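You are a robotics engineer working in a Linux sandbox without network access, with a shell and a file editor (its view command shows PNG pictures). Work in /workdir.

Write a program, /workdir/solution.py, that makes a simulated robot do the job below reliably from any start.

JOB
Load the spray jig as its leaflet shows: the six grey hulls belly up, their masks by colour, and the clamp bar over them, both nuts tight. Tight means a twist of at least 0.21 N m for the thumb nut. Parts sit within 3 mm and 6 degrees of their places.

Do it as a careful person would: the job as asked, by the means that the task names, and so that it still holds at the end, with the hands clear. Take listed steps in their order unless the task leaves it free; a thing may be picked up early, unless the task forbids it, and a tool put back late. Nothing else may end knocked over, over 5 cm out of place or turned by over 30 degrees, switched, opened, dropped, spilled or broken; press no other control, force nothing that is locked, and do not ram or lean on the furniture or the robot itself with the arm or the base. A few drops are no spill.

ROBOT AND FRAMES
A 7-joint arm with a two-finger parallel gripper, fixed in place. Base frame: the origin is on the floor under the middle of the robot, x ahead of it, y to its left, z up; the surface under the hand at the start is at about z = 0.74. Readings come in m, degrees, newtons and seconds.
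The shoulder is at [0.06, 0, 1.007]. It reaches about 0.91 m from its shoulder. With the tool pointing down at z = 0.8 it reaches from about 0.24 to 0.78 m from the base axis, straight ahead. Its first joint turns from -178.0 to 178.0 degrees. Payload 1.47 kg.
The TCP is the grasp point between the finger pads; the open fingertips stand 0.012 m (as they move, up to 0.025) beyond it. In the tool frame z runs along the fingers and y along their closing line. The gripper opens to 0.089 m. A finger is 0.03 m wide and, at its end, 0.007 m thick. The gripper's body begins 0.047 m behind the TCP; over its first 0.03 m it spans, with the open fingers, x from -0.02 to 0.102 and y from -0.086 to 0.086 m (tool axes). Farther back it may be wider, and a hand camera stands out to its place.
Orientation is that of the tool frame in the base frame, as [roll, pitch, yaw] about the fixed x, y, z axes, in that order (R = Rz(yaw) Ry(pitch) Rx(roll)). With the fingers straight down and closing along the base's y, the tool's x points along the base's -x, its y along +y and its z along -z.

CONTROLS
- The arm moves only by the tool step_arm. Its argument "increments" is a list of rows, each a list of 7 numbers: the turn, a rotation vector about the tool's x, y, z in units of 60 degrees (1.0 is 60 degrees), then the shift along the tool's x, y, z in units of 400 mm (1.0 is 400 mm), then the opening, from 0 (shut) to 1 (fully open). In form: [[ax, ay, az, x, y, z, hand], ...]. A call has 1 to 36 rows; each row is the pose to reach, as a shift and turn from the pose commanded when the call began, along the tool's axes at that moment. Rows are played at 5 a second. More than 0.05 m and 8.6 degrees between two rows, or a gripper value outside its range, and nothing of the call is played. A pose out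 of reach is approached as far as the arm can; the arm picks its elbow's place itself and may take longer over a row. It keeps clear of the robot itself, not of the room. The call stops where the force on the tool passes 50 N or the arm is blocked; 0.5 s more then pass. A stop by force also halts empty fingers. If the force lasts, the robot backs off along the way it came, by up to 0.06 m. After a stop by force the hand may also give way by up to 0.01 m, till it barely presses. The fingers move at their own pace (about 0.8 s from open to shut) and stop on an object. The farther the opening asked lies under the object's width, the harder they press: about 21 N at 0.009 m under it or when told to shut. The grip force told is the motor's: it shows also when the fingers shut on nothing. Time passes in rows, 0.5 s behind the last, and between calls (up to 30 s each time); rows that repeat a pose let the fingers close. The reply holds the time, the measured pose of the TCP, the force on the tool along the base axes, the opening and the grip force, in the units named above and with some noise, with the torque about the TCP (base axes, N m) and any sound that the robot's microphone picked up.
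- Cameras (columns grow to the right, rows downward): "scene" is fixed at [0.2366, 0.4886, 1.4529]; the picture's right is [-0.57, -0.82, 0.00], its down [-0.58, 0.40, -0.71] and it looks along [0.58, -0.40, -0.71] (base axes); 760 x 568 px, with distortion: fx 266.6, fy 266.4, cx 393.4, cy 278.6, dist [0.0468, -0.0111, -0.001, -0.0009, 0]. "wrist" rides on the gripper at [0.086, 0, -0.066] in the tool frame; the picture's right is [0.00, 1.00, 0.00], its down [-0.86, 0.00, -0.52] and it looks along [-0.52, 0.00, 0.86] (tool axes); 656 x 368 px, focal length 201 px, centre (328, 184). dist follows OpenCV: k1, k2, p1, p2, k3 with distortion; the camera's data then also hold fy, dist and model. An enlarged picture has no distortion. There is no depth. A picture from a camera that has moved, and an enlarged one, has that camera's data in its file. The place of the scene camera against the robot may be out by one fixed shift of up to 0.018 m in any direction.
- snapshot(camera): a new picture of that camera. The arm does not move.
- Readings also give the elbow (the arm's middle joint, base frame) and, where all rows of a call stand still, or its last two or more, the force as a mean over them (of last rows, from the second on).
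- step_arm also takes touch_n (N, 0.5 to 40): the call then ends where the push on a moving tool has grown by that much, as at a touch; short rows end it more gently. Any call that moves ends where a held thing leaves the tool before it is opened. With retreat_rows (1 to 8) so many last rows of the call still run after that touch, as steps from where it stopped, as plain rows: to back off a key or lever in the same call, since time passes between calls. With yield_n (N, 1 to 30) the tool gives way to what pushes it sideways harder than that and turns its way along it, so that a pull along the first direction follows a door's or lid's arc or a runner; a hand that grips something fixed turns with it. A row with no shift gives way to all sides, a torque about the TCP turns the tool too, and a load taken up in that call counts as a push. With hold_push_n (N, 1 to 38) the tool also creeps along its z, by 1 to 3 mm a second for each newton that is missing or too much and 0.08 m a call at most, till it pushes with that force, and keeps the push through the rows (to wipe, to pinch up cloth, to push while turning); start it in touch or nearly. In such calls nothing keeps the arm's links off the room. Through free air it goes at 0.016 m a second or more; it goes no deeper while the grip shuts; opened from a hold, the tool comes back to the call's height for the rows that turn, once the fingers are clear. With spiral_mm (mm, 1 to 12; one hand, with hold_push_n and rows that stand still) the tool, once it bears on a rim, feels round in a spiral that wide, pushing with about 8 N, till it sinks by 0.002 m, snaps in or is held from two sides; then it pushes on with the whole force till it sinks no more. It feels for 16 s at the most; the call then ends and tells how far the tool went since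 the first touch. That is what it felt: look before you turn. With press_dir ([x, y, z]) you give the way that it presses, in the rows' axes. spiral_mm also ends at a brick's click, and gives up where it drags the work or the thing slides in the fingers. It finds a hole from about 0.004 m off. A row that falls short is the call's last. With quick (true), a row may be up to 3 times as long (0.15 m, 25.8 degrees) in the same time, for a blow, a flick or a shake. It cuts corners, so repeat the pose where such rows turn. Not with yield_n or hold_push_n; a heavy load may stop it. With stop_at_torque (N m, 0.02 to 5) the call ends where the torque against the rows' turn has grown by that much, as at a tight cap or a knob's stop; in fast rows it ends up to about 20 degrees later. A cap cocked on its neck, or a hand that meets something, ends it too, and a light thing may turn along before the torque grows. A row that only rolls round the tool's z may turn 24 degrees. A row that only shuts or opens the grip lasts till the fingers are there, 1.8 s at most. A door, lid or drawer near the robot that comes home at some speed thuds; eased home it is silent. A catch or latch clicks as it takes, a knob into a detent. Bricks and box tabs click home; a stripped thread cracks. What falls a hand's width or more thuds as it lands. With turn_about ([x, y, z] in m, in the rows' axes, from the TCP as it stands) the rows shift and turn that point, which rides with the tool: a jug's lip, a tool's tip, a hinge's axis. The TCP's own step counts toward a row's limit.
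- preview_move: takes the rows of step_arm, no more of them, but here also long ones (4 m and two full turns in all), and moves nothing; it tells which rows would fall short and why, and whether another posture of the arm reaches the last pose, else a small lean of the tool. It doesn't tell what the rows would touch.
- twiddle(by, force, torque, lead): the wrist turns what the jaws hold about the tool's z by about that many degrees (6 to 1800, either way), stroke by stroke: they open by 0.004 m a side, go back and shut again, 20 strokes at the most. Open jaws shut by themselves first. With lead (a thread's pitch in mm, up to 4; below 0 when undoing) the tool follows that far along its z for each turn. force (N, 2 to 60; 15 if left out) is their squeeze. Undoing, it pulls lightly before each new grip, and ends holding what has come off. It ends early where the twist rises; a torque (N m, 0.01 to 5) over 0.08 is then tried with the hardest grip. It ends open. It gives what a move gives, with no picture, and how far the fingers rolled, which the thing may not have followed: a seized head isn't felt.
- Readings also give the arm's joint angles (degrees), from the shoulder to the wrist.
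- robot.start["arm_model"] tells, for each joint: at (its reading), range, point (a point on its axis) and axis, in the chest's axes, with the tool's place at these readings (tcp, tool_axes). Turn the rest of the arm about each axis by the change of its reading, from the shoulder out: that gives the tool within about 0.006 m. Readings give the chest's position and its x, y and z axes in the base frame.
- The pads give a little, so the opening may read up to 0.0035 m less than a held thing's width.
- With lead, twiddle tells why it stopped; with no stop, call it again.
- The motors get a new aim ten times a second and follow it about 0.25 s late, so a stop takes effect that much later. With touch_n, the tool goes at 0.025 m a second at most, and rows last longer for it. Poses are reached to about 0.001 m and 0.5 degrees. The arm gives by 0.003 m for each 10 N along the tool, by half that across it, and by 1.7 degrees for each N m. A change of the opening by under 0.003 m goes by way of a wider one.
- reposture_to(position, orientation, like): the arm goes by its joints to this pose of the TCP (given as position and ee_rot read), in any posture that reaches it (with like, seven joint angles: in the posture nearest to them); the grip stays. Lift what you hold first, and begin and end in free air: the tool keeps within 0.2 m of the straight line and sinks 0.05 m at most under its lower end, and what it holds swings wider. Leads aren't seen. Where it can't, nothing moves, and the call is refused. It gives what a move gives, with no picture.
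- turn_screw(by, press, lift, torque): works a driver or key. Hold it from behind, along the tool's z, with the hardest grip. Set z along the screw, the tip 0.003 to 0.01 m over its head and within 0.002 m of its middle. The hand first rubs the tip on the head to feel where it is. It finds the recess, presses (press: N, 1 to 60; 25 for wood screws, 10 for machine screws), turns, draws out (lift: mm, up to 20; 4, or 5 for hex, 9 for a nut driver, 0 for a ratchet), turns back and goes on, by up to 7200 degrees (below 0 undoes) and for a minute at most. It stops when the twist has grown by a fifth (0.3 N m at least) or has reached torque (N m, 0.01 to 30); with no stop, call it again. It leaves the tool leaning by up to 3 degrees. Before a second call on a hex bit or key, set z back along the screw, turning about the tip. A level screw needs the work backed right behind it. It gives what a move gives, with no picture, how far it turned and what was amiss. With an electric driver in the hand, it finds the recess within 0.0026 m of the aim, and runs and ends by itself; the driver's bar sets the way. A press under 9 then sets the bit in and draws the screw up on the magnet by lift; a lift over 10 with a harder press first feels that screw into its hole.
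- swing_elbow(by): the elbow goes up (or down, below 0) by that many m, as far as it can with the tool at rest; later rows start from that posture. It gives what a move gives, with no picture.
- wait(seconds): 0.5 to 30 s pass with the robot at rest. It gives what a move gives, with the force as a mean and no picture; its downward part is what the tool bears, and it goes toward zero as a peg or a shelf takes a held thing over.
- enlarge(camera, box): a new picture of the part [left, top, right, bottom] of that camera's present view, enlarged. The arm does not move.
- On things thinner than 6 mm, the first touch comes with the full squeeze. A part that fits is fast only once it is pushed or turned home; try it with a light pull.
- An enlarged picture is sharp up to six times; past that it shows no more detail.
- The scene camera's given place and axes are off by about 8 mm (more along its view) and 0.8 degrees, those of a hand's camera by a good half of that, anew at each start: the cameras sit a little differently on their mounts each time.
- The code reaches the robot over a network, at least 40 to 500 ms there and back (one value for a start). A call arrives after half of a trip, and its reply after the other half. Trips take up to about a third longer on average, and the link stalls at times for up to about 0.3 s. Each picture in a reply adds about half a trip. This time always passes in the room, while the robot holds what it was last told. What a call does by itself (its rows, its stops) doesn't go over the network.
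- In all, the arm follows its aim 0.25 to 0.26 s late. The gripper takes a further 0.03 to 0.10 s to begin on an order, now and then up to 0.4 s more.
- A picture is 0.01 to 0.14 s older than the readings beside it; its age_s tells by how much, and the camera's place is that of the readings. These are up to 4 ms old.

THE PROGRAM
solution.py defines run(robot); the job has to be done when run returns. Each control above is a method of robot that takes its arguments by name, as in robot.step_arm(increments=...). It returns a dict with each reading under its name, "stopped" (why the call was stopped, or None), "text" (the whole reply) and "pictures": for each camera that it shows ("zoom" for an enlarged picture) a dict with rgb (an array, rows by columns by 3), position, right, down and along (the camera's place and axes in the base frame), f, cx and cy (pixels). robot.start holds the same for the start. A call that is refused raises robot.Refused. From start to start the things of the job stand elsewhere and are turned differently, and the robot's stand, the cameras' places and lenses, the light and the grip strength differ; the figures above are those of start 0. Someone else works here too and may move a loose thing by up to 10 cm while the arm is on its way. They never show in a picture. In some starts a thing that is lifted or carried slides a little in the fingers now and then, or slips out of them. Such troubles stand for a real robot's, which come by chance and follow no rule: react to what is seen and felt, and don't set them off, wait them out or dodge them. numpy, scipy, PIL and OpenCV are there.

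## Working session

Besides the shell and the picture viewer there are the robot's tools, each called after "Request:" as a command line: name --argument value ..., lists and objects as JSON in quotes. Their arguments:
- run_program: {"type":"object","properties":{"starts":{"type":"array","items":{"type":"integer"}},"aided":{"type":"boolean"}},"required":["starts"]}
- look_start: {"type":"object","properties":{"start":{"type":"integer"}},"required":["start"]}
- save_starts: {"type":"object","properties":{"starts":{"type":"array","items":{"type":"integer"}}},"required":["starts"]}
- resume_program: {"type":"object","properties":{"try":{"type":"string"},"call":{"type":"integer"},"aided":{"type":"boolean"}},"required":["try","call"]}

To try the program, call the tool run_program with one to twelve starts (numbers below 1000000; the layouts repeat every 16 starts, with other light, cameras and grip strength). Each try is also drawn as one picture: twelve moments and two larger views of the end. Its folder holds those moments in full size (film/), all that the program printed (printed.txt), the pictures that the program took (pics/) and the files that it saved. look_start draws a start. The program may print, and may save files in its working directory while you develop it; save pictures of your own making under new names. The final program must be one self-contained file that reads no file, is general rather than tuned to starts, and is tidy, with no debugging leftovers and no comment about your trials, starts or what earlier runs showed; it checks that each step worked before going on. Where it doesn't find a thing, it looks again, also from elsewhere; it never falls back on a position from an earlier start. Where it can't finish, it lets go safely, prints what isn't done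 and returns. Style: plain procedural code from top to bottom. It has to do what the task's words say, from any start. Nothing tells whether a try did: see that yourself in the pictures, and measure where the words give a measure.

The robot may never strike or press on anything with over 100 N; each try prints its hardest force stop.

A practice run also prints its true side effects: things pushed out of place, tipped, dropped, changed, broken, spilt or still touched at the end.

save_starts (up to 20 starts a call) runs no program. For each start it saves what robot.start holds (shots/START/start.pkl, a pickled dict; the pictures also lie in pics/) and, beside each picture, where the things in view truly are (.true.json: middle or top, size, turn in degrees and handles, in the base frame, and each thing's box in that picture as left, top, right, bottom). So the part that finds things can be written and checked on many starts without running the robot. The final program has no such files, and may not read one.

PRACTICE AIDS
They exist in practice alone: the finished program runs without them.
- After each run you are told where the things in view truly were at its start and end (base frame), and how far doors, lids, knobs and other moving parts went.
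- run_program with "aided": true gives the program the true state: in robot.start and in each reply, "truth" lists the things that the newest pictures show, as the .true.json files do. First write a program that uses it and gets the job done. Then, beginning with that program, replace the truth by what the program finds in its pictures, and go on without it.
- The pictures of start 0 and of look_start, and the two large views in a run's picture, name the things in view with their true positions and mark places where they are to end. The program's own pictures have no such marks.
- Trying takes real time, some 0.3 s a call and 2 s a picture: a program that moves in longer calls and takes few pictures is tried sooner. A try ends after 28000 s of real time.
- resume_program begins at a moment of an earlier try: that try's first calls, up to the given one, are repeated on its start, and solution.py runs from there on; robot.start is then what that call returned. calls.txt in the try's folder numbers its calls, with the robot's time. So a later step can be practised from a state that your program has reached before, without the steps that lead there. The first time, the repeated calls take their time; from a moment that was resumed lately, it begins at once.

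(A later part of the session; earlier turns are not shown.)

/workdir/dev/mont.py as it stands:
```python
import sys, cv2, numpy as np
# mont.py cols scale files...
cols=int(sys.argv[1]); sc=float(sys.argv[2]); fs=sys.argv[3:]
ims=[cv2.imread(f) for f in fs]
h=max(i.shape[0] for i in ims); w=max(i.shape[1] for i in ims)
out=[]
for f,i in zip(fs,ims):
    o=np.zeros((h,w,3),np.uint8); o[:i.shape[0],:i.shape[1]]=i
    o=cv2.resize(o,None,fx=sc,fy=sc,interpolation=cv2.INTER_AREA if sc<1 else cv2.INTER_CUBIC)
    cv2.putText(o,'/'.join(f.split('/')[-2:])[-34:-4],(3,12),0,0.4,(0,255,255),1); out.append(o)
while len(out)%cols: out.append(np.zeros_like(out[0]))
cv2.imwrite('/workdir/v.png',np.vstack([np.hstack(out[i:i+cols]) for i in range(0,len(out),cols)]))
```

```bash
cd /workdir/runs/005_start1; head -12 printed.txt; python3 ../../dev/mont.py 4 0.75 c[0-4][wabc].png; python3 -c "
import pickle,numpy as np
from scipy.spatial.transform import Rotation as Rot
np.set_printoptions(precision=5,suppress=True,linewidth=200)
for i in range(10):
  for k in 'wa':
    d=pickle.load(open(f'c{i}{k}.pkl','rb')); r=d['reading']
    R=Rot.from_euler('xyz',r['ee_rot'],degrees=True).as_matrix()
    print(R.T@(d['position']-r['position']), R.T@d['right'],R.T@d['along'], d['f'],d['cx'],d['cy'],d['own'].keys() if i==0 else '')
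"
```

```text
0 [0.443 0.01  0.95 ] [0.4422, 0.0096, 0.9503] [-179.9, -0.3, -180.0] [71.7, -35.6, -61.1, 133.8, -33.0, 69.2, -150.9]
0 [0.443 0.01  0.95 ] [0.4427, 0.0105, 0.9501] [-180.0, 0.0, -180.0] [71.6, -35.6, -61.0, 134.0, -33.1, 68.8, -150.8]
0 [0.443 0.01  0.95 ] [0.4424, 0.0104, 0.9499] [-180.0, 0.0, -180.0] [71.6, -35.7, -61.0, 134.0, -33.1, 68.9, -150.8]
1 [ 0.423 -0.09   0.92 ] [0.4226, -0.0887, 0.9202] [-179.9, -0.2, -135.0] [7.2, -16.2, -20.0, 140.8, -7.0, 54.8, 127.0]
1 [ 0.423 -0.09   0.92 ] [0.4231, -0.0903, 0.9201] [-179.9, -0.2, -134.9] [7.2, -16.0, -20.2, 140.5, -7.0, 54.8, 126.7]
1 [ 0.423 -0.09   0.92 ] [0.4231, -0.0902, 0.9201] [-179.9, -0.2, -134.9] [7.2, -16.0, -20.2, 140.5, -7.0, 54.8, 126.7]
2 [ 0.413 -0.19   0.95 ] [0.4126, -0.1892, 0.9479] [179.9, 0.2, -89.9] [10.0, -14.8, -36.1, 132.7, -9.8, 59.9, 69.7]
2 [ 0.413 -0.19   0.95 ] [0.4136, -0.1897, 0.9499] [-180.0, 0.1, -90.1] [10.0, -14.7, -36.0, 132.3, -9.8, 60.2, 69.9]
2 [ 0.413 -0.19   0.95 ] [0.4137, -0.1898, 0.9501] [-180.0, 0.1, -90.1] [10.0, -14.7, -36.0, 132.2, -9.8, 60.2, 69.9]
3 [ 0.393 -0.09   0.92 ] [0.3927, -0.0914, 0.9205] [-179.8, 0.0, -45.0] [19.9, -25.4, -33.5, 145.5, -16.2, 57.1, 43.0]
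3 [ 0.393 -0.09   0.92 ] [0.393, -0.0898, 0.9202] [179.7, 0.0, -45.2] [19.9, -25.1, -33.1, 145.4, -16.2, 57.2, 43.6]
3 [ 0.393 -0.09   0.92 ] [0.393, -0.0895, 0.9201] [179.8, 0.0, -45.2] [20.0, -25.1, -33.0, 145.4, -16.2, 57.2, 43.6]
[ 0.0873  0.0013 -0.0671] [-0.0011  1.     -0.0019] [-0.5193  0.0011  0.8547] 201.3 328.0 184.0 dict_keys(['stopped', 'text', 'taken', 'truth'])
[ 0.0873  0.0013 -0.0671] [-0.0011  1.     -0.0019] [-0.5192  0.001   0.8547] 805.2 -280.0 432.0 dict_keys(['stopped', 'text', '4.00 times; it has an f, cx and cy of its own', 'truth'])
[ 0.08622  0.00131 -0.067  ] [-0.00119  0.99999  0.00065] [-0.51917 -0.00125  0.8547 ] 201.3 328.0 184.0 
[ 0.08622  0.00131 -0.067  ] [-0.00119  0.99999  0.00075] [-0.51917 -0.00125  0.8547 ] 805.2 -148.0 -116.0 
[ 0.08519  0.00105 -0.06675] [-0.00115  1.       0.0019 ] [-0.51931 -0.00229  0.85451] 201.3 328.0 184.0 
[ 0.08519  0.00105 -0.06675] [-0.00115  1.       0.002  ] [-0.51931 -0.00229  0.85451] 805.2 344.0 -276.0 
[ 0.08514 -0.00006 -0.0668 ] [-0.00061  1.       0.00239] [-0.51661 -0.00232  0.8563 ] 201.3 328.0 184.0 
[ 0.08514 -0.00006 -0.0668 ] [-0.00061  1.       0.00239] [-0.51661 -0.00232  0.8563 ] 805.2 868.0 -80.0 
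[ 0.0854  -0.00117 -0.0666 ] [-0.00055  1.       0.00155] [-0.5151 -0.0017  0.8572] 201.3 328.0 184.0 
[ 0.0854  -0.00117 -0.0666 ] [-0.00065  1.       0.00155] [-0.5151 -0.0016  0.8572] 805.2 1032.0 484.0 
[ 0.08599 -0.001   -0.06704] [-0.00229  1.       0.00112] [-0.51432 -0.00218  0.85759] 201.3 328.0 184.0 
[ 0.08599 -0.001   -0.06704] [-0.00229  1.       0.00112] [-0.51432 -0.00208  0.85759] 805.2 900.0 156.0 
[ 0.08667 -0.00136 -0.06654] [-0.00071  1.      -0.00019] [-0.51493 -0.00019  0.85721] 201.3 328.0 184.0 
[ 0.08667 -0.00136 -0.06654] [-0.00071  1.      -0.00019] [-0.51493 -0.00019  0.85721] 805.2 520.0 696.0 
[ 0.08735 -0.00087 -0.06666] [-0.00066  1.      -0.00184] [-0.51572  0.0013   0.85671] 201.3 328.0 184.0 
[ 0.08735 -0.00087 -0.06666] [-0.00076  1.      -0.00184] [-0.51572  0.0012   0.85671] 805.2 300.0 376.0 
[ 0.08822  0.00004 -0.06613] [ 0.00036  1.00001 -0.00349] [-0.51787  0.00323  0.85545] 201.3 328.0 184.0 
[ 0.08822  0.00004 -0.06613] [ 0.00039  1.00001 -0.00358] [-0.51787  0.00323  0.85545] 805.2 132.0 440.0 
[ 0.08724  0.0008  -0.06698] [-0.00202  0.99996 -0.00122] [-0.51932 -0.0001   0.85455] 201.3 328.0 184.0 
[ 0.08724  0.0008  -0.06698] [-0.00211  0.99998 -0.00119] [-0.51932 -0.0001   0.85455] 805.2 -612.0 668.0 
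```

View /workdir/v.png

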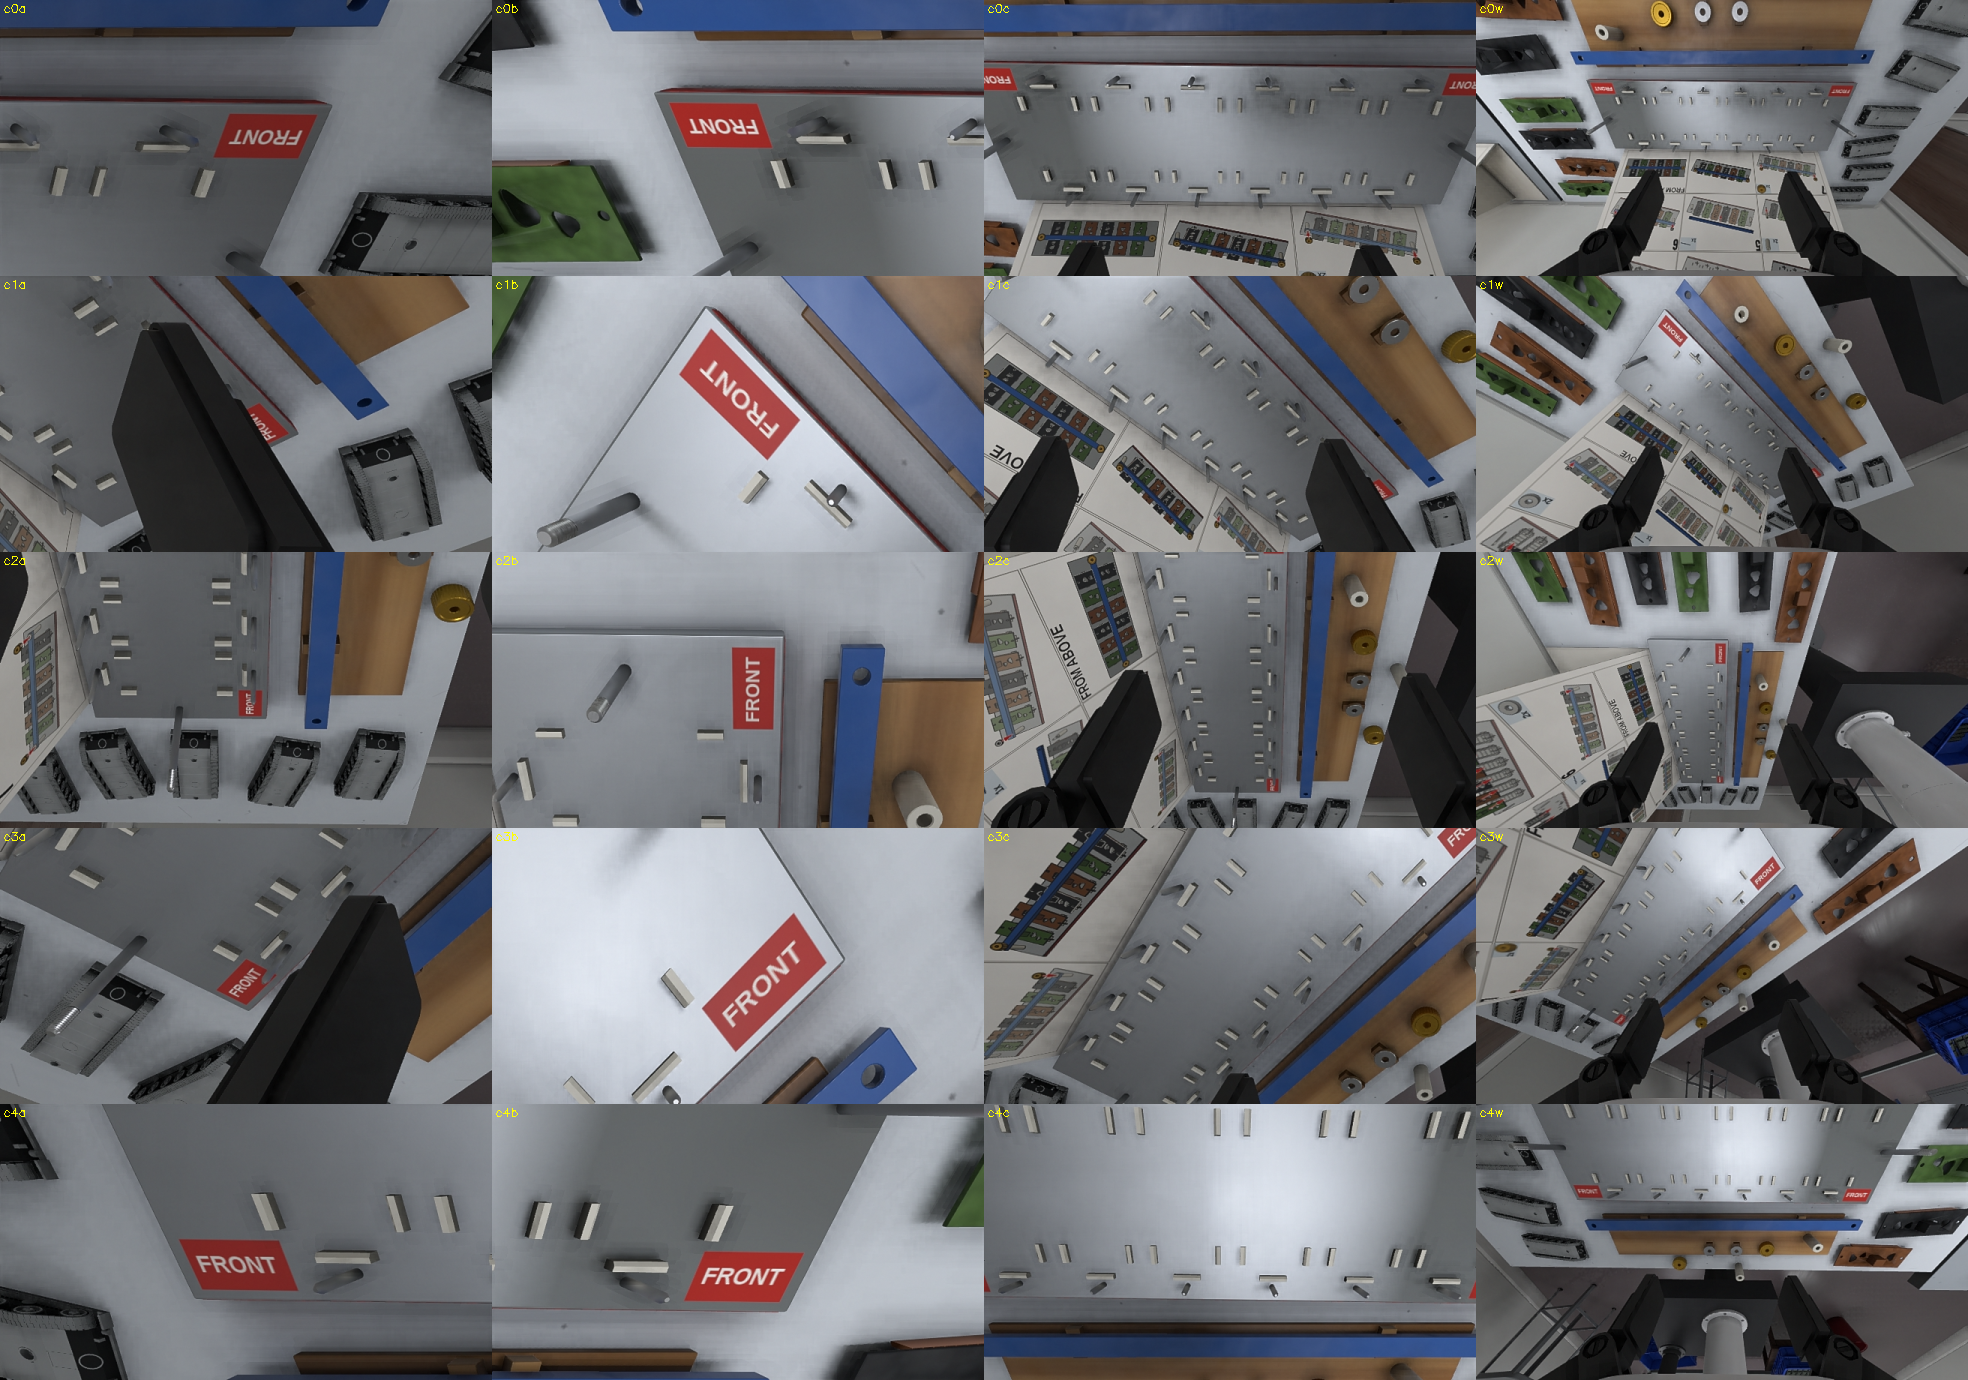

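```bash
cd /workdir; cat > dev/cal1.py <<'EOF'
import pickle,numpy as np,cv2,sys
from scipy.spatial.transform import Rotation as Rot
from scipy.optimize import least_squares
from scipy.ndimage import map_coordinates
np.set_printoptions(precision=5,suppress=True,linewidth=200)
D=sys.argv[1]
def quad(rgb):
    im=rgb.astype(float); red=im[...,0]-(im[...,1]+im[...,2])/2
    m=((im[...,0]>1.7*im[...,1])&(im[...,0]>1.7*im[...,2])&(im[...,1]<1.25*im[...,2])&(im[...,0]>60)).astype(np.uint8)
    m=cv2.morphologyEx(m,cv2.MORPH_OPEN,np.ones((3,3)))
    cs,_=cv2.findContours(m,cv2.RETR_EXTERNAL,cv2.CHAIN_APPROX_NONE)
    if not cs: return None
    c=max(cs,key=cv2.contourArea)
    if cv2.contourArea(c)<1500: return None
    q=cv2.approxPolyDP(cv2.convexHull(c),5,True)[:,0].astype(float)
    if len(q)!=4 or q.min()<3: return None
    lines=[]
    for i in range(4):
        a,b=q[i],q[(i+1)%4]; t=(b-a)/np.linalg.norm(b-a); n=np.array([t[1],-t[0]])
        if n@((a+b)/2-q.mean(0))<0:n=-n
        pts=[]
        for s in np.linspace(.12,.88,30):
            p=a+(b-a)*s; o=np.arange(-4,4.01,.1)
            v=map_coordinates(red,(p[None]+o[:,None]*n).T[::-1],order=1)
            h=(v[:5].mean()+v[-5:].mean())/2; k=np.argmax(v<h)
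            pts.append(p+n*(o[k-1]+.1*(v[k-1]-h)/(v[k-1]-v[k])))
        vx,vy,x,y=cv2.fitLine(np.array(pts,np.float32),cv2.DIST_HUBER,0,.01,.01)[:,0]
        lines.append(np.cross([x,y,1],[x+vx,y+vy,1]))
    out=[np.cross(lines[i-1],lines[i]) for i in range(4)]
    return np.array([o[:2]/o[2] for o in out])
obs=[]
for i in range(10):
  for k,sg in (('a',-1),('b',1)):
    d=pickle.load(open(f'{D}/c{i}{k}.pkl','rb')); q=quad(d['rgb'])
    if q is None: continue
    r=d['reading']; j=[t for t in r['truth'] if t['name']=='spray jig'] if 'truth' in r else None
    C=np.array([d['right'],d['down'],d['along']]).T
    ray=np.c_[(q-[d['cx'],d['cy']])/d['f'],np.ones(4)]@C.T
    X=d['position']+ray*((0.748-d['position'][2])/ray[:,2])[:,None]
    Xj=(X-[0.473,0.01,0])@Rot.from_euler('z',-90,degrees=True).as_matrix()
    s=np.sign(Xj[:,:2]-Xj[:,:2].mean(0))
    if len({tuple(x) for x in s})<4: continue
    print(i,k,Xj[:,:2].mean(0),np.abs(Xj[:,:2]-Xj[:,:2].mean(0)).mean(0)*2)
    obs.append(dict(i=i,sg=sg,q=q,s=s,d=d,C=C,R=Rot.from_euler('xyz',r['ee_rot'],degrees=True).as_matrix(),p=np.array(r['position'])))
M=np.array([[0,1,0],[-0.8562,0,-0.5166],[-0.5166,0,0.8562]]).T
def res(x,mode,free):
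    x=x*free
    out=[]
    for o in obs:
        X=np.c_[o['sg']*(0.205+x[0])+o['s'][:,0]*(0.019+x[1]), -0.057+x[2]+o['s'][:,1]*(0.01+x[3]), np.full(4,0.748+x[4])]
        X=X@Rot.from_euler('z',-np.pi/2+x[5]).as_matrix().T+[0.473,0.01+x[6],0]
        if mode=='tool':
            C=o['R']@Rot.from_rotvec(x[7:10]).as_matrix()@M; p=o['p']+o['R']@(np.array([0.086,0,-0.066])+x[10:13])
        else:
            Rt=o['C']@M.T
            C=Rt@Rot.from_rotvec(x[7:10]).as_matrix()@M; p=o['d']['position']+Rt@x[10:13]
        C=Rot.from_rotvec(x[13:16]).as_matrix()@C
        v=(X-p)@C; d=o['d']
        uv=(v[:,:2]/v[:,2:]*d['f']*(1+x[16])+[d['cx']-.5,d['cy']-.5])
        out.append((uv-o['q'])/d['f']*v[:,2:]*1000)
    return np.concatenate(out).ravel()
for mode in ('tool','cam'):
  for wr in (0,1):
   for ff in (0,1):
    free=np.r_[np.ones(13),np.full(3,wr),ff]
    s=least_squares(res,np.zeros(17),args=(mode,free),x_scale=1e-3)
    print(mode,wr,ff,'rms mm %.3f'%np.sqrt(np.mean(s.fun**2)),'\n  lab',s.x[:7]*1000,'rot',np.degrees(s.x[7:10]),'t',s.x[10:13]*1000,'wrot',np.degrees(s.x[13:16]),s.x[16])
EOF
python3 dev/cal1.py runs/005_start1
```

```text
0 a [-0.21027 -0.0505 ] [0.03814 0.01896]
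0 b [ 0.20417 -0.05573] [0.03741 0.01878]
1 b [ 0.20131 -0.05545] [0.03773 0.01881]
2 b [ 0.19815 -0.05699] [0.03787 0.01884]
3 b [ 0.20144 -0.06063] [0.03783 0.01881]
4 a [-0.208   -0.05806] [0.03763 0.01881]
4 b [ 0.20624 -0.06285] [0.03792 0.01888]
5 a [-0.20906 -0.05706] [0.03774 0.01879]
5 b [ 0.20349 -0.06194] [0.03748 0.01872]
6 a [-0.20401 -0.05812] [0.03769 0.01879]
7 a [-0.20159 -0.05687] [0.03783 0.0188 ]
8 a [-0.20462 -0.05449] [0.03771 0.01878]
9 a [-0.21206 -0.04879] [0.03894 0.01933]
9 b [ 0.20678 -0.05458] [0.03741 0.01894]
tool 0 0 rms mm 0.129 
  lab [-1.01844 -0.39561  0.39033 -0.73037  3.53792 -0.18631  0.08307] rot [ 0.23774  0.18985 -0.56836] t [ 2.22855 -0.0265  -0.55799] wrot [0. 0. 0.] 0.0
tool 0 1 rms mm 0.129 
  lab [-1.02147 -0.3954   0.39145 -0.72967  3.51013 -0.17553  0.08519] rot [ 0.23819  0.18225 -0.56837] t [ 2.30417 -0.02578 -0.59713] wrot [-0.01429  0.       0.     ] 0.00040099580028662486
tool 1 0 rms mm 0.121 
  lab [-1.02002 -0.39587  0.59158 -0.73046  3.48024 -0.18071  0.2979 ] rot [ 0.23331  0.16496 -0.59695] t [ 2.32646 -0.05703 -0.45899] wrot [ 0.04026 -0.04657 -0.02417] 0.0
tool 1 1 rms mm 0.121 
  lab [-1.02047 -0.39563  0.5827  -0.73009  3.4696  -0.17964  0.30099] rot [ 0.23357  0.16302 -0.59767] t [ 2.35486 -0.05612 -0.48179] wrot [ 0.04076 -0.04436 -0.02505] 0.00017896753372033646
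cam 0 0 rms mm 0.205 
  lab [-1.04976 -0.39963  0.03838 -0.7321   4.81891 -0.56504  1.64692] rot [ 0.24388  0.19226 -0.61717] t [ 1.91418  0.03771 -0.97357] wrot [0. 0. 0.] 0.0
cam 0 1 rms mm 0.205 
  lab [-1.04208 -0.40017  0.03516 -0.73391  4.89018 -0.592    1.64146] rot [ 0.24269  0.21164 -0.6172 ] t [ 1.72046  0.0356  -0.87235] wrot [-0.00085  0.       0.     ] -0.0010310495251839055
cam 1 0 rms mm 0.082 
  lab [-1.04172 -0.39825 -0.80275 -0.73164  5.04878 -0.5698   0.78834] rot [ 0.26011  0.2923  -0.50302] t [ 1.52162  0.14876 -1.37379] wrot [-0.16096  0.19463  0.09787] 0.0
cam 1 1 rms mm 0.082 
  lab [-1.04293 -0.39759 -0.82703 -0.73064  5.02009 -0.56783  0.7963 ] rot [ 0.26092  0.28717 -0.50497] t [ 1.59811  0.15195 -1.4365 ] wrot [-0.15964  0.2006   0.09539] 0.0004872927136838139
```

```bash
cd /workdir; cat >> dev/cal1.py <<'EOF'
P=[]
for i in range(10):
    d=pickle.load(open(f'{D}/c{i}w.pkl','rb')); r=d['reading']
    P.append((np.array([d['right'],d['down'],d['along']]).T,d['position'],Rot.from_euler('xyz',r['ee_rot'],degrees=True).as_matrix(),np.array(r['position'])))
def r1(x): return np.concatenate([np.degrees(Rot.from_matrix(C.T@Rot.from_rotvec(x[:3]).as_matrix()@R@Rot.from_rotvec(x[3:]).as_matrix()@M).as_rotvec()) for C,c,R,p in P])
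s=least_squares(r1,np.zeros(6)); print(np.degrees(s.x),s.fun.std()); print(Rot.from_rotvec(s.x[3:]).as_matrix()@M)
def r2(x): return np.concatenate([1000*(c-p-R@x[3:]-x[:3]) for C,c,R,p in P])
s=least_squares(r2,np.zeros(6)); print(s.x*1000,s.fun.std())
EOF
python3 dev/cal1.py runs/005_start1 | tail -5
python3 -c "
import pickle,numpy as np
from scipy.spatial.transform import Rotation as Rot
np.set_printoptions(precision=4,suppress=True,linewidth=200)
for i in range(16):
    r=pickle.load(open(f'shots/{i}/start.pkl','rb')); d=r['pictures']['wrist']
    R=Rot.from_euler('xyz',r['ee_rot'],degrees=True).as_matrix()
    print(R.T@(d['position']-r['position']), R.T@d['right'],R.T@d['along'], d['f'],d['cx'],d['cy'], r['width'], 'dist' in d)
"
```

```text
[ 0.09796 -0.13773 -0.08861 -0.0007  -0.03882 -0.03172] 0.023212702987627
[[ 0.00055 -0.85585 -0.51718]
 [ 1.       0.00047  0.0003 ]
 [-0.00001 -0.51718  0.85585]]
[ -0.92891   1.09349   1.01156  86.41659   0.02274 -65.74112] 0.13035267669536516
[ 0.0863  0.0009 -0.0666] [ 0.0004  1.     -0.0001] [-0.5179  0.0002  0.8555] 201.3 328.0 184.0 0.0886 False
[ 0.0873  0.0012 -0.067 ] [-0.0012  1.     -0.002 ] [-0.5193  0.0011  0.8546] 201.3 328.0 184.0 0.0887 False
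[ 0.0871 -0.001  -0.0669] [-0.0002  1.     -0.0009] [-0.5174  0.0008  0.8557] 201.3 328.0 184.0 0.0888 False
[ 0.0862 -0.0014 -0.0667] [ 0.0002  1.     -0.0011] [-0.5167  0.001   0.8562] 201.3 328.0 184.0 0.0888 False
[ 0.0873 -0.001  -0.0668] [-0.0011  1.      0.0003] [-0.5163 -0.0008  0.8564] 201.3 328.0 184.0 0.0891 False
[ 0.0871  0.0011 -0.0665] [ 0.0006  1.     -0.0003] [-0.5155  0.0006  0.8569] 201.3 328.0 184.0 0.0889 False
[ 0.0853  0.0006 -0.0666] [ 0.0014  1.     -0.0011] [-0.5165  0.0016  0.8564] 201.3 328.0 184.0 0.0888 False
[ 0.0853  0.0008 -0.0666] [0.0019 1.     0.0003] [-0.5176  0.0008  0.8557] 201.3 328.0 184.0 0.0888 False
[ 0.0861 -0.0012 -0.0667] [ 0.0001  1.     -0.0005] [-0.5174  0.0005  0.8557] 201.3 328.0 184.0 0.0888 False
[ 0.0856  0.0009 -0.0667] [0.0005 1.     0.0009] [-0.5171 -0.0006  0.856 ] 201.3 328.0 184.0 0.0891 False
[ 0.0868 -0.0009 -0.0667] [-0.0009  1.      0.0002] [-0.5177 -0.0006  0.8556] 201.3 328.0 184.0 0.089 False
[ 0.0857 -0.001  -0.0667] [ 0.0005  1.     -0.0009] [-0.5165  0.001   0.8563] 201.3 328.0 184.0 0.0888 False
[ 0.0856 -0.0004 -0.0667] [-0.0009  1.     -0.0006] [-0.5171  0.0001  0.856 ] 201.3 328.0 184.0 0.0888 False
[ 0.0865 -0.0012 -0.0667] [0.0005 1.     0.0005] [-0.516  -0.0002  0.8566] 201.3 328.0 184.0 0.0887 False
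[ 0.0854 -0.0006 -0.0667] [ 0.0002  1.     -0.0006] [-0.5174  0.0007  0.8558] 201.3 328.0 184.0 0.0889 False
[ 0.0868  0.001  -0.0665] [-0.0014  1.     -0.0001] [-0.5168 -0.0006  0.8561] 201.3 328.0 184.0 0.0889 False
```

```bash
cd /workdir; cat > dev/tk.py <<'EOF'
import pickle,numpy as np,cv2,sys,glob
from scipy.spatial.transform import Rotation as Rot
from scipy.optimize import least_squares
from scipy.ndimage import map_coordinates
np.set_printoptions(precision=4,suppress=True,linewidth=200)
M=np.array([[0,1,0],[-0.85585,0,-0.51718],[-0.51718,0,0.85585]]).T
def Rz(a): return Rot.from_euler('z',a,degrees=True).as_matrix()
def load(f,E,rot,t):
    d=pickle.load(open(f,'rb')); r=d['reading']
    Rt=Rot.from_rotvec(E,degrees=True).inv().as_matrix()@np.array([d['right'],d['down'],d['along']]).T@M.T
    C=Rt@Rot.from_rotvec(rot,degrees=True).as_matrix()@M
    p=np.array(r['position'])+Rt@(np.array([0.0864,0,-0.0657])+np.array(t)/1000)
    return dict(rgb=d['rgb'],C=C,p=p,f=d['f'],c=np.array([d['cx']-.5,d['cy']-.5]),Rt=Rt,pt=np.array(r['position']),r=r)
def proj(v,X):
    q=(X-v['p'])@v['C']; return q[...,:2]/q[...,2:]*v['f']+v['c']
def rect(v,o,ex,ey,xr,yr,res):
    xs=np.arange(xr[0],xr[1],res); ys=np.arange(yr[1],yr[0],-res)
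    X=o+xs[None,:,None]*ex+ys[:,None,None]*ey
    uv=proj(v,X).astype(np.float32)
    return cv2.remap(v['rgb'],uv[...,0],uv[...,1],cv2.INTER_CUBIC)
def grid(im,xr,yr,res,step=0.005,lab=2):
    im=im.copy(); o=im.copy()
    for k in range(int(np.ceil(xr[0]/step)),int(xr[1]/step)+1):
        u=int(round((k*step-xr[0])/res)); cv2.line(o,(u,0),(u,im.shape[0]),(0,255,255),1)
        if k%lab==0: cv2.putText(im,'%g'%round(k*step*1000,1),(u+2,10),0,.35,(255,255,0),1);cv2.putText(o,'%g'%round(k*step*1000,1),(u+2,10),0,.35,(255,255,0),1)
    for k in range(int(np.ceil(yr[0]/step)),int(yr[1]/step)+1):
        u=int(round((yr[1]-k*step)/res)); cv2.line(o,(0,u),(im.shape[1],u),(0,255,255),1)
        if k%lab==0: cv2.putText(im,'%g'%round(k*step*1000,1),(2,u-2),0,.35,(255,255,0),1);cv2.putText(o,'%g'%round(k*step*1000,1),(2,u-2),0,.35,(255,255,0),1)
    return cv2.addWeighted(im,.75,o,.25,0)
def show(im,name='/workdir/v.png'): cv2.imwrite(name,np.ascontiguousarray(im[...,::-1]))
EOF
cat >> dev/cal1.py <<'EOF'
import tk
E=[0.098,-0.138,-0.089]
def res2(x,free):
    x=x*free; out=[]
    for o in obs:
        X=np.c_[o['sg']*(0.204+x[0])+o['s'][:,0]*(0.0186+x[1]), -0.057+x[2]+o['s'][:,1]*(0.0093+x[3]), np.full(4,0.752+x[4])]
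        X=X@Rot.from_rotvec([x[16],x[17],0]).as_matrix().T@Rot.from_euler('z',-np.pi/2+x[5]).as_matrix().T+[0.473,0.01+x[6],0]
        v=tk.load(f"{D}/c{o['i']}{'a' if o['sg']<0 else 'b'}.pkl",E+np.degrees(x[13:16]),np.degrees(x[7:10]),x[10:13]*1000)
        out.append((tk.proj(v,X)-o['q'])/v['f']*((X-v['p'])@v['C'])[:,2:]*1000)
    return np.concatenate(out).ravel()
for wr in (0,1):
    s=least_squares(res2,np.zeros(18),args=(np.r_[np.ones(13),np.full(3,wr),0,0],),x_scale=1e-3,diff_step=None)
    print('precise',wr,'rms mm %.3f'%np.sqrt(np.mean(s.fun**2)),'\n  lab',s.x[:7]*1000,'rot',np.degrees(s.x[7:10]),'t',s.x[10:13]*1000,'wrot',np.degrees(s.x[13:16]))
    print(s.fun.reshape(-1,4,2).mean(1).T)
EOF
python3 dev/cal1.py runs/005_start1 | tail -8
```

```text
precise 0 rms mm 0.100 
  lab [-0.0459  0.0014  0.3825 -0.032  -0.1596 -0.1051  0.0706] rot [ 0.2368  0.2165 -0.5523] t [ 1.8595  0.0079 -1.1192] wrot [0. 0. 0.]
[[ 0.0947 -0.0964 -0.0972  0.0203  0.0754  0.0492 -0.1225  0.0812 -0.0022 -0.057   0.0893  0.04   -0.033  -0.0419]
 [ 0.0701  0.0079  0.2529  0.0356 -0.1345  0.0216  0.1372 -0.06   -0.0751 -0.0548  0.1487 -0.106  -0.109  -0.1345]]
precise 1 rms mm 0.098 
  lab [-0.0407  0.0016  0.4446 -0.0318 -0.1348 -0.3771  0.0269] rot [ 0.2464  0.2263 -0.5681] t [ 1.8215  0.0467 -1.1601] wrot [0.0037 0.0208 0.0358]
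[[ 0.0993 -0.1092 -0.1209  0.0661  0.0688  0.0643 -0.1266  0.0341 -0.0228 -0.0577  0.1155  0.0068 -0.018   0.0002]
 [ 0.0644  0.0112  0.2198  0.0236 -0.1283  0.0301  0.1233 -0.0531 -0.0826 -0.0649  0.165  -0.0773 -0.1006 -0.1306]]
```

```bash
cd /workdir; cat > dev/g1.py <<'EOF'
from tk import *
E=[0.098,-0.138,-0.089]; rot=[0.2368,0.2165,-0.5523]; t=[1.86,0.008,-1.119]
L=lambda f: load('/workdir/runs/'+f+'.pkl',E,rot,t)
Rj=Rz(-90); ex,ey=Rj[:,0],Rj[:,1]
def O(z): return np.array([0.473,0.01,z])
xr=(0.12,0.24); yr=(-0.075,0.015); res=0.000125
ims=[grid(rect(L('005_start1/'+f),O(z),ex,ey,xr,yr,res),xr,yr,res) for f,z in (('c1b',0.752),('c2b',0.752),('c3b',0.752),('c4b',0.752))]
show(np.vstack([np.hstack(ims[:2]),np.hstack(ims[2:])]))
EOF
cd dev; python3 g1.py
```

```text
(no output)
```

View /workdir/v.png

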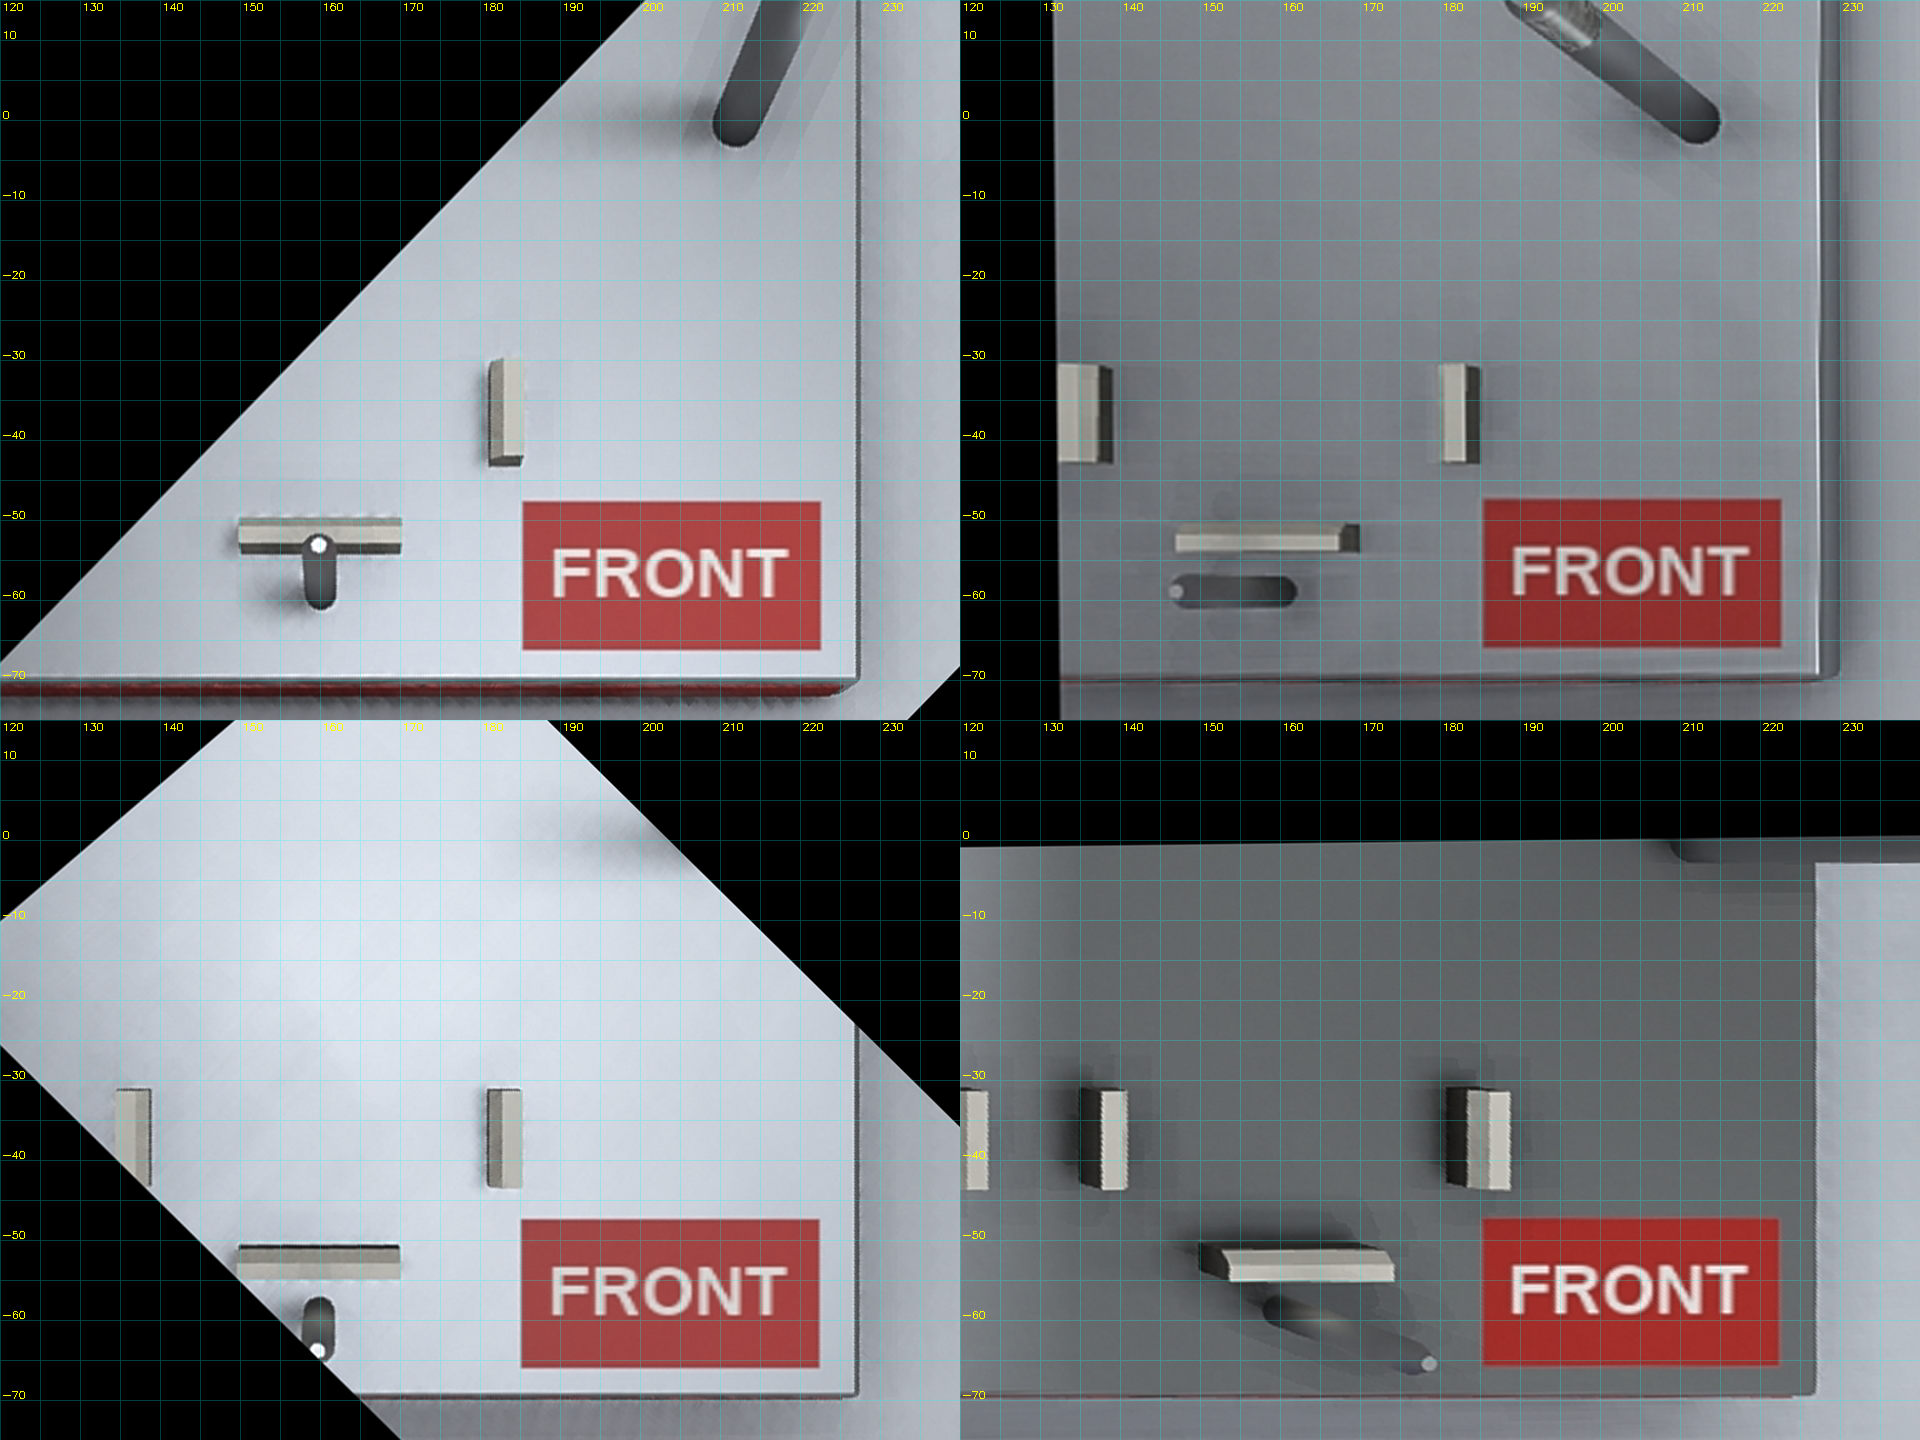

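```bash
cd /workdir/dev; cat > g2.py <<'EOF'
from tk import *
E=[0.098,-0.138,-0.089]; rot=[0.2368,0.2165,-0.5523]; t=[1.86,0.008,-1.119]
L=lambda f: load('/workdir/runs/'+f+'.pkl',E,rot,t)
Rj=Rz(-90); ex,ey=Rj[:,0],Rj[:,1]
def O(z): return np.array([0.473,0.01,z])
def tri(obs,z=0.752):
    A=np.zeros((3,3));b=np.zeros(3)
    for f,x,y in obs:
        v=L(f); X=O(z)+ex*x/1000+ey*y/1000; d=X-v['p']; d/=np.linalg.norm(d); P=np.eye(3)-np.outer(d,d); A+=P; b+=P@X
    X=np.linalg.solve(A,b); return Rj.T@(X-O(0))*1000
if __name__=='__main__':
    print('pin top',tri([('005_start1/c1b',159.8,-53.0),('005_start1/c2b',146.9,-58.9),('005_start1/c3b',159.7,-63.8),('005_start1/c4b',178.6,-65.4)]))
    print('fence top',tri([('005_start1/c1b',185.3,-42),('005_start1/c2b',183.2,-42.7),('005_start1/c3b',185.1,-43.3),('005_start1/c4b',188.8,-43.7)]))
    rows=[]
    res=0.0001
    for (x,y,z),fs in (((0.212,0,0.81),['005_start1/c1b','005_start1/c2b','005_start1/c5b','005_start1/c9b','005_start1/c2w']),((-0.212,0,0.81),['005_start1/c6a','005_start1/c7a','005_start1/c8a','004_start1/j2','005_start1/c3a']),((-0.032,0.059,0.777),['004_start1/j1','005_start1/c0c','005_start1/c5c','005_start1/c8c','005_start1/c9c']),((-0.032,-0.059,0.777),['004_start1/j0','005_start1/c0c','005_start1/c4c','005_start1/c5c','005_start1/c6c'])):
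        xr=(x-0.017,x+0.017);yr=(y-0.015,y+0.015)
        rows.append(np.hstack([grid(rect(L(f),O(z),ex,ey,xr,yr,res),xr,yr,res,0.002,2)[:298,:338] for f in fs]))
    show(np.vstack(rows))
EOF
python3 g2.py
```

```text
pin top [159.9864 -58.9677 776.3469]
fence top [184.9014 -42.9934 756.4229]Traceback (most recent call last):
  File "/workdir/dev/g2.py", line 18, in <module>
    rows.append(np.hstack([grid(rect(L(f),O(z),ex,ey,xr,yr,res),xr,yr,res,0.002,2)[:298,:338] for f in fs]))
                                     ~^^^
  File "/workdir/dev/g2.py", line 3, in <lambda>
    L=lambda f: load('/workdir/runs/'+f+'.pkl',E,rot,t)
                ~~~~^^^^^^^^^^^^^^^^^^^^^^^^^^^^^^^^^^^
  File "/workdir/dev/tk.py", line 9, in load
    d=pickle.load(open(f,'rb')); r=d['reading']
                                   ~^^^^^^^^^^^
KeyError: 'reading'
```

View /workdir/v.png

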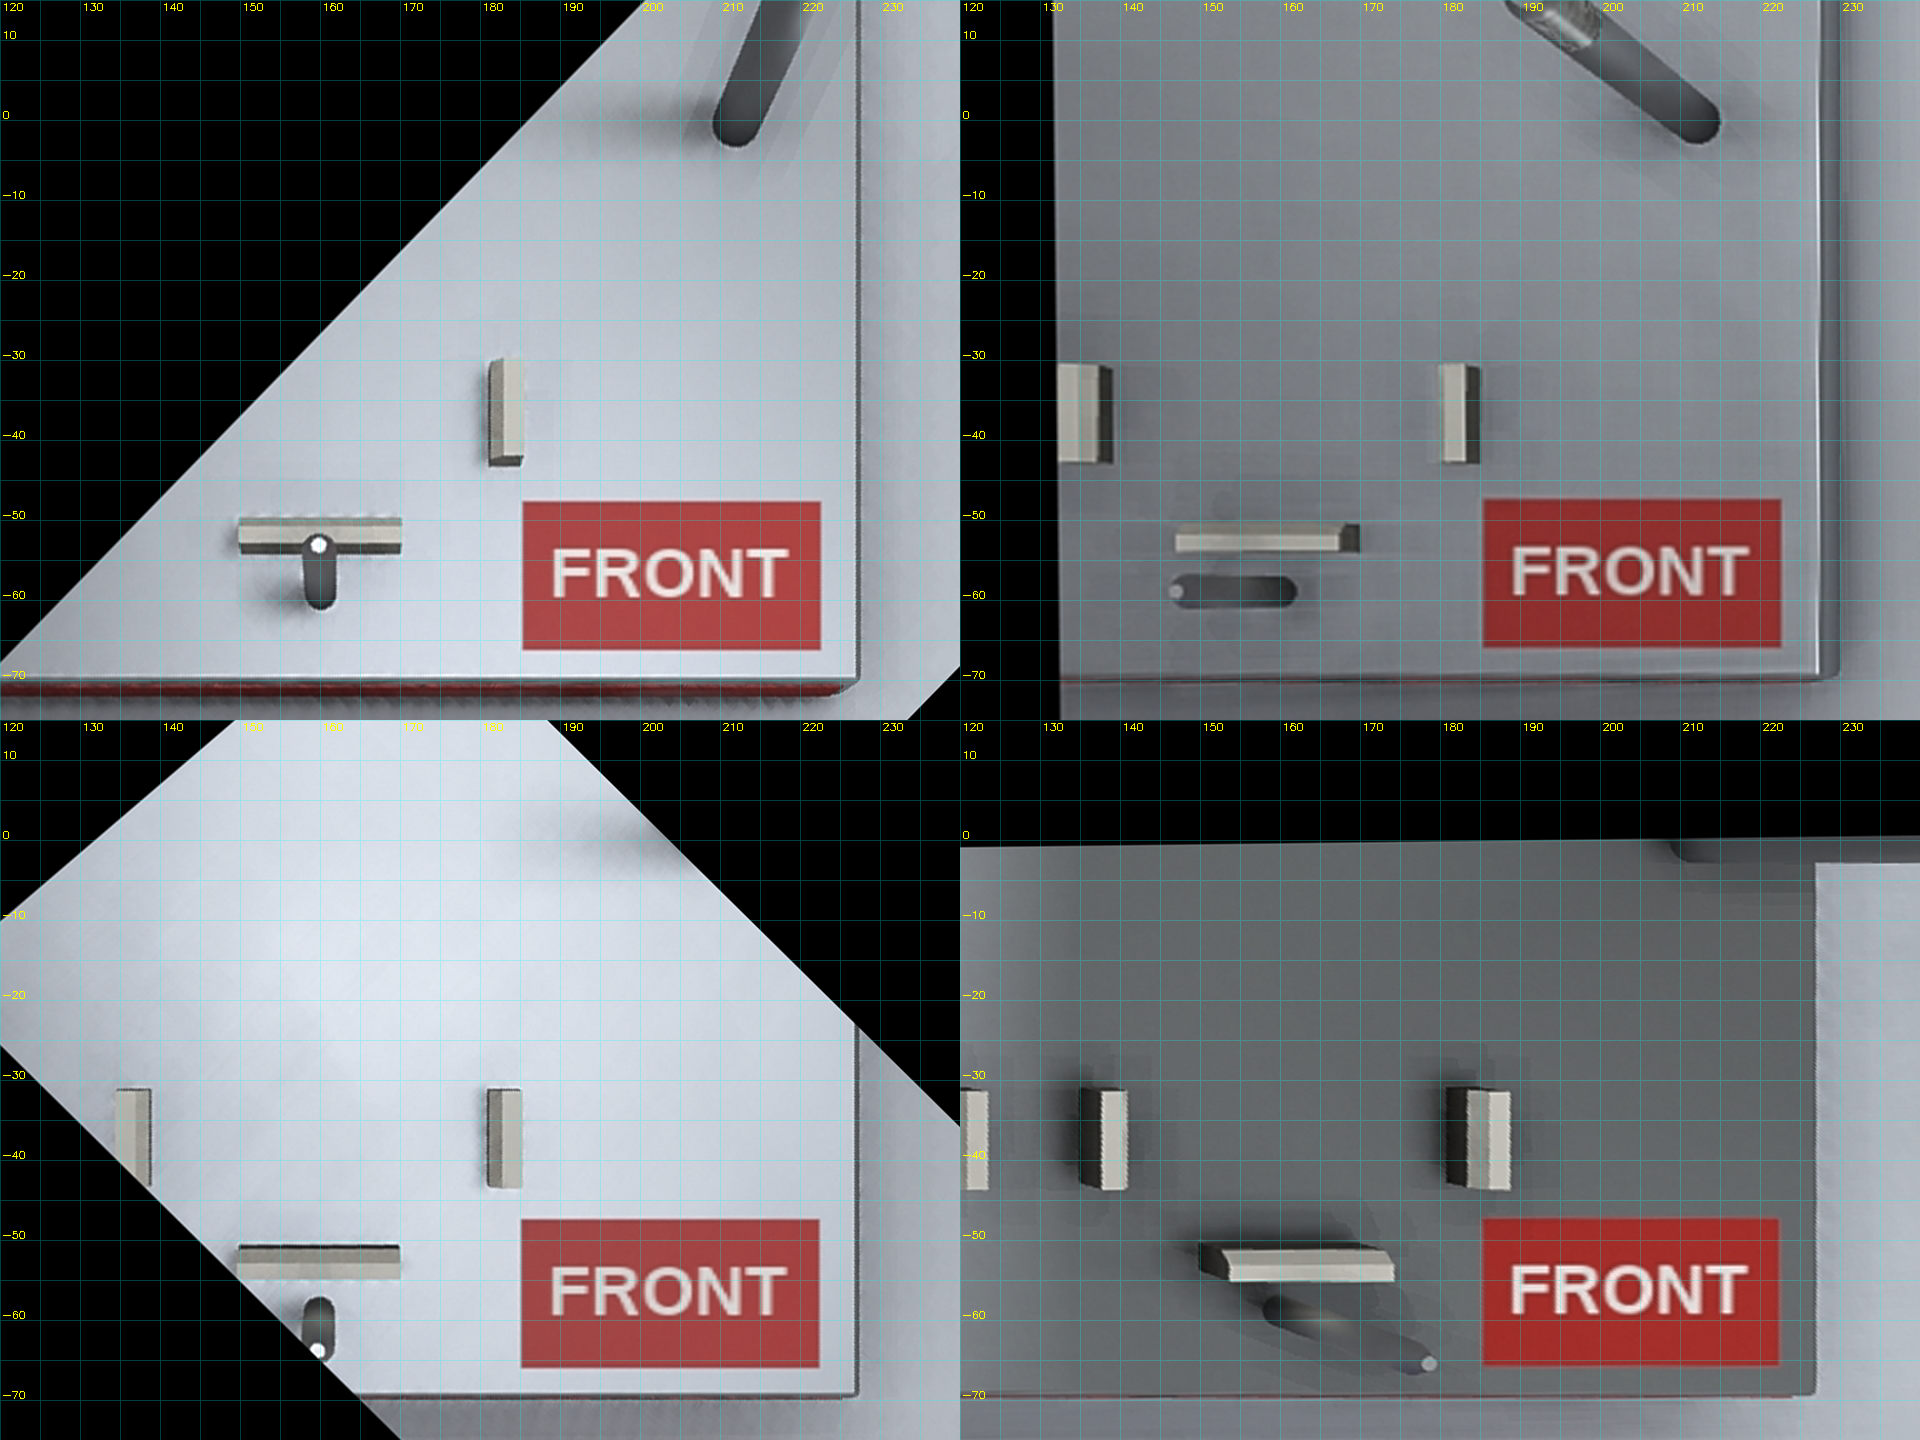

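```bash
cd /workdir/dev; python3 - <<'EOF'
s=open('tk.py').read()
s=s.replace("d=pickle.load(open(f,'rb')); r=d['reading']","d=pickle.load(open(f,'rb')); r=d.get('reading')")
s=s.replace("    C=Rt@Rot","    if r is None: r=dict(position=d['position']-np.array([-0.93,1.09,1.01])/1000-Rt@[0.08642,0,-0.06574])\n    C=Rt@Rot")
open('tk.py','w').write(s)
EOF
sed -i 's/0\.777/0.7763/g' g2.py; python3 g2.py
```

```text
pin top [159.9864 -58.9677 776.3469]
fence top [184.9014 -42.9934 756.4229]
```

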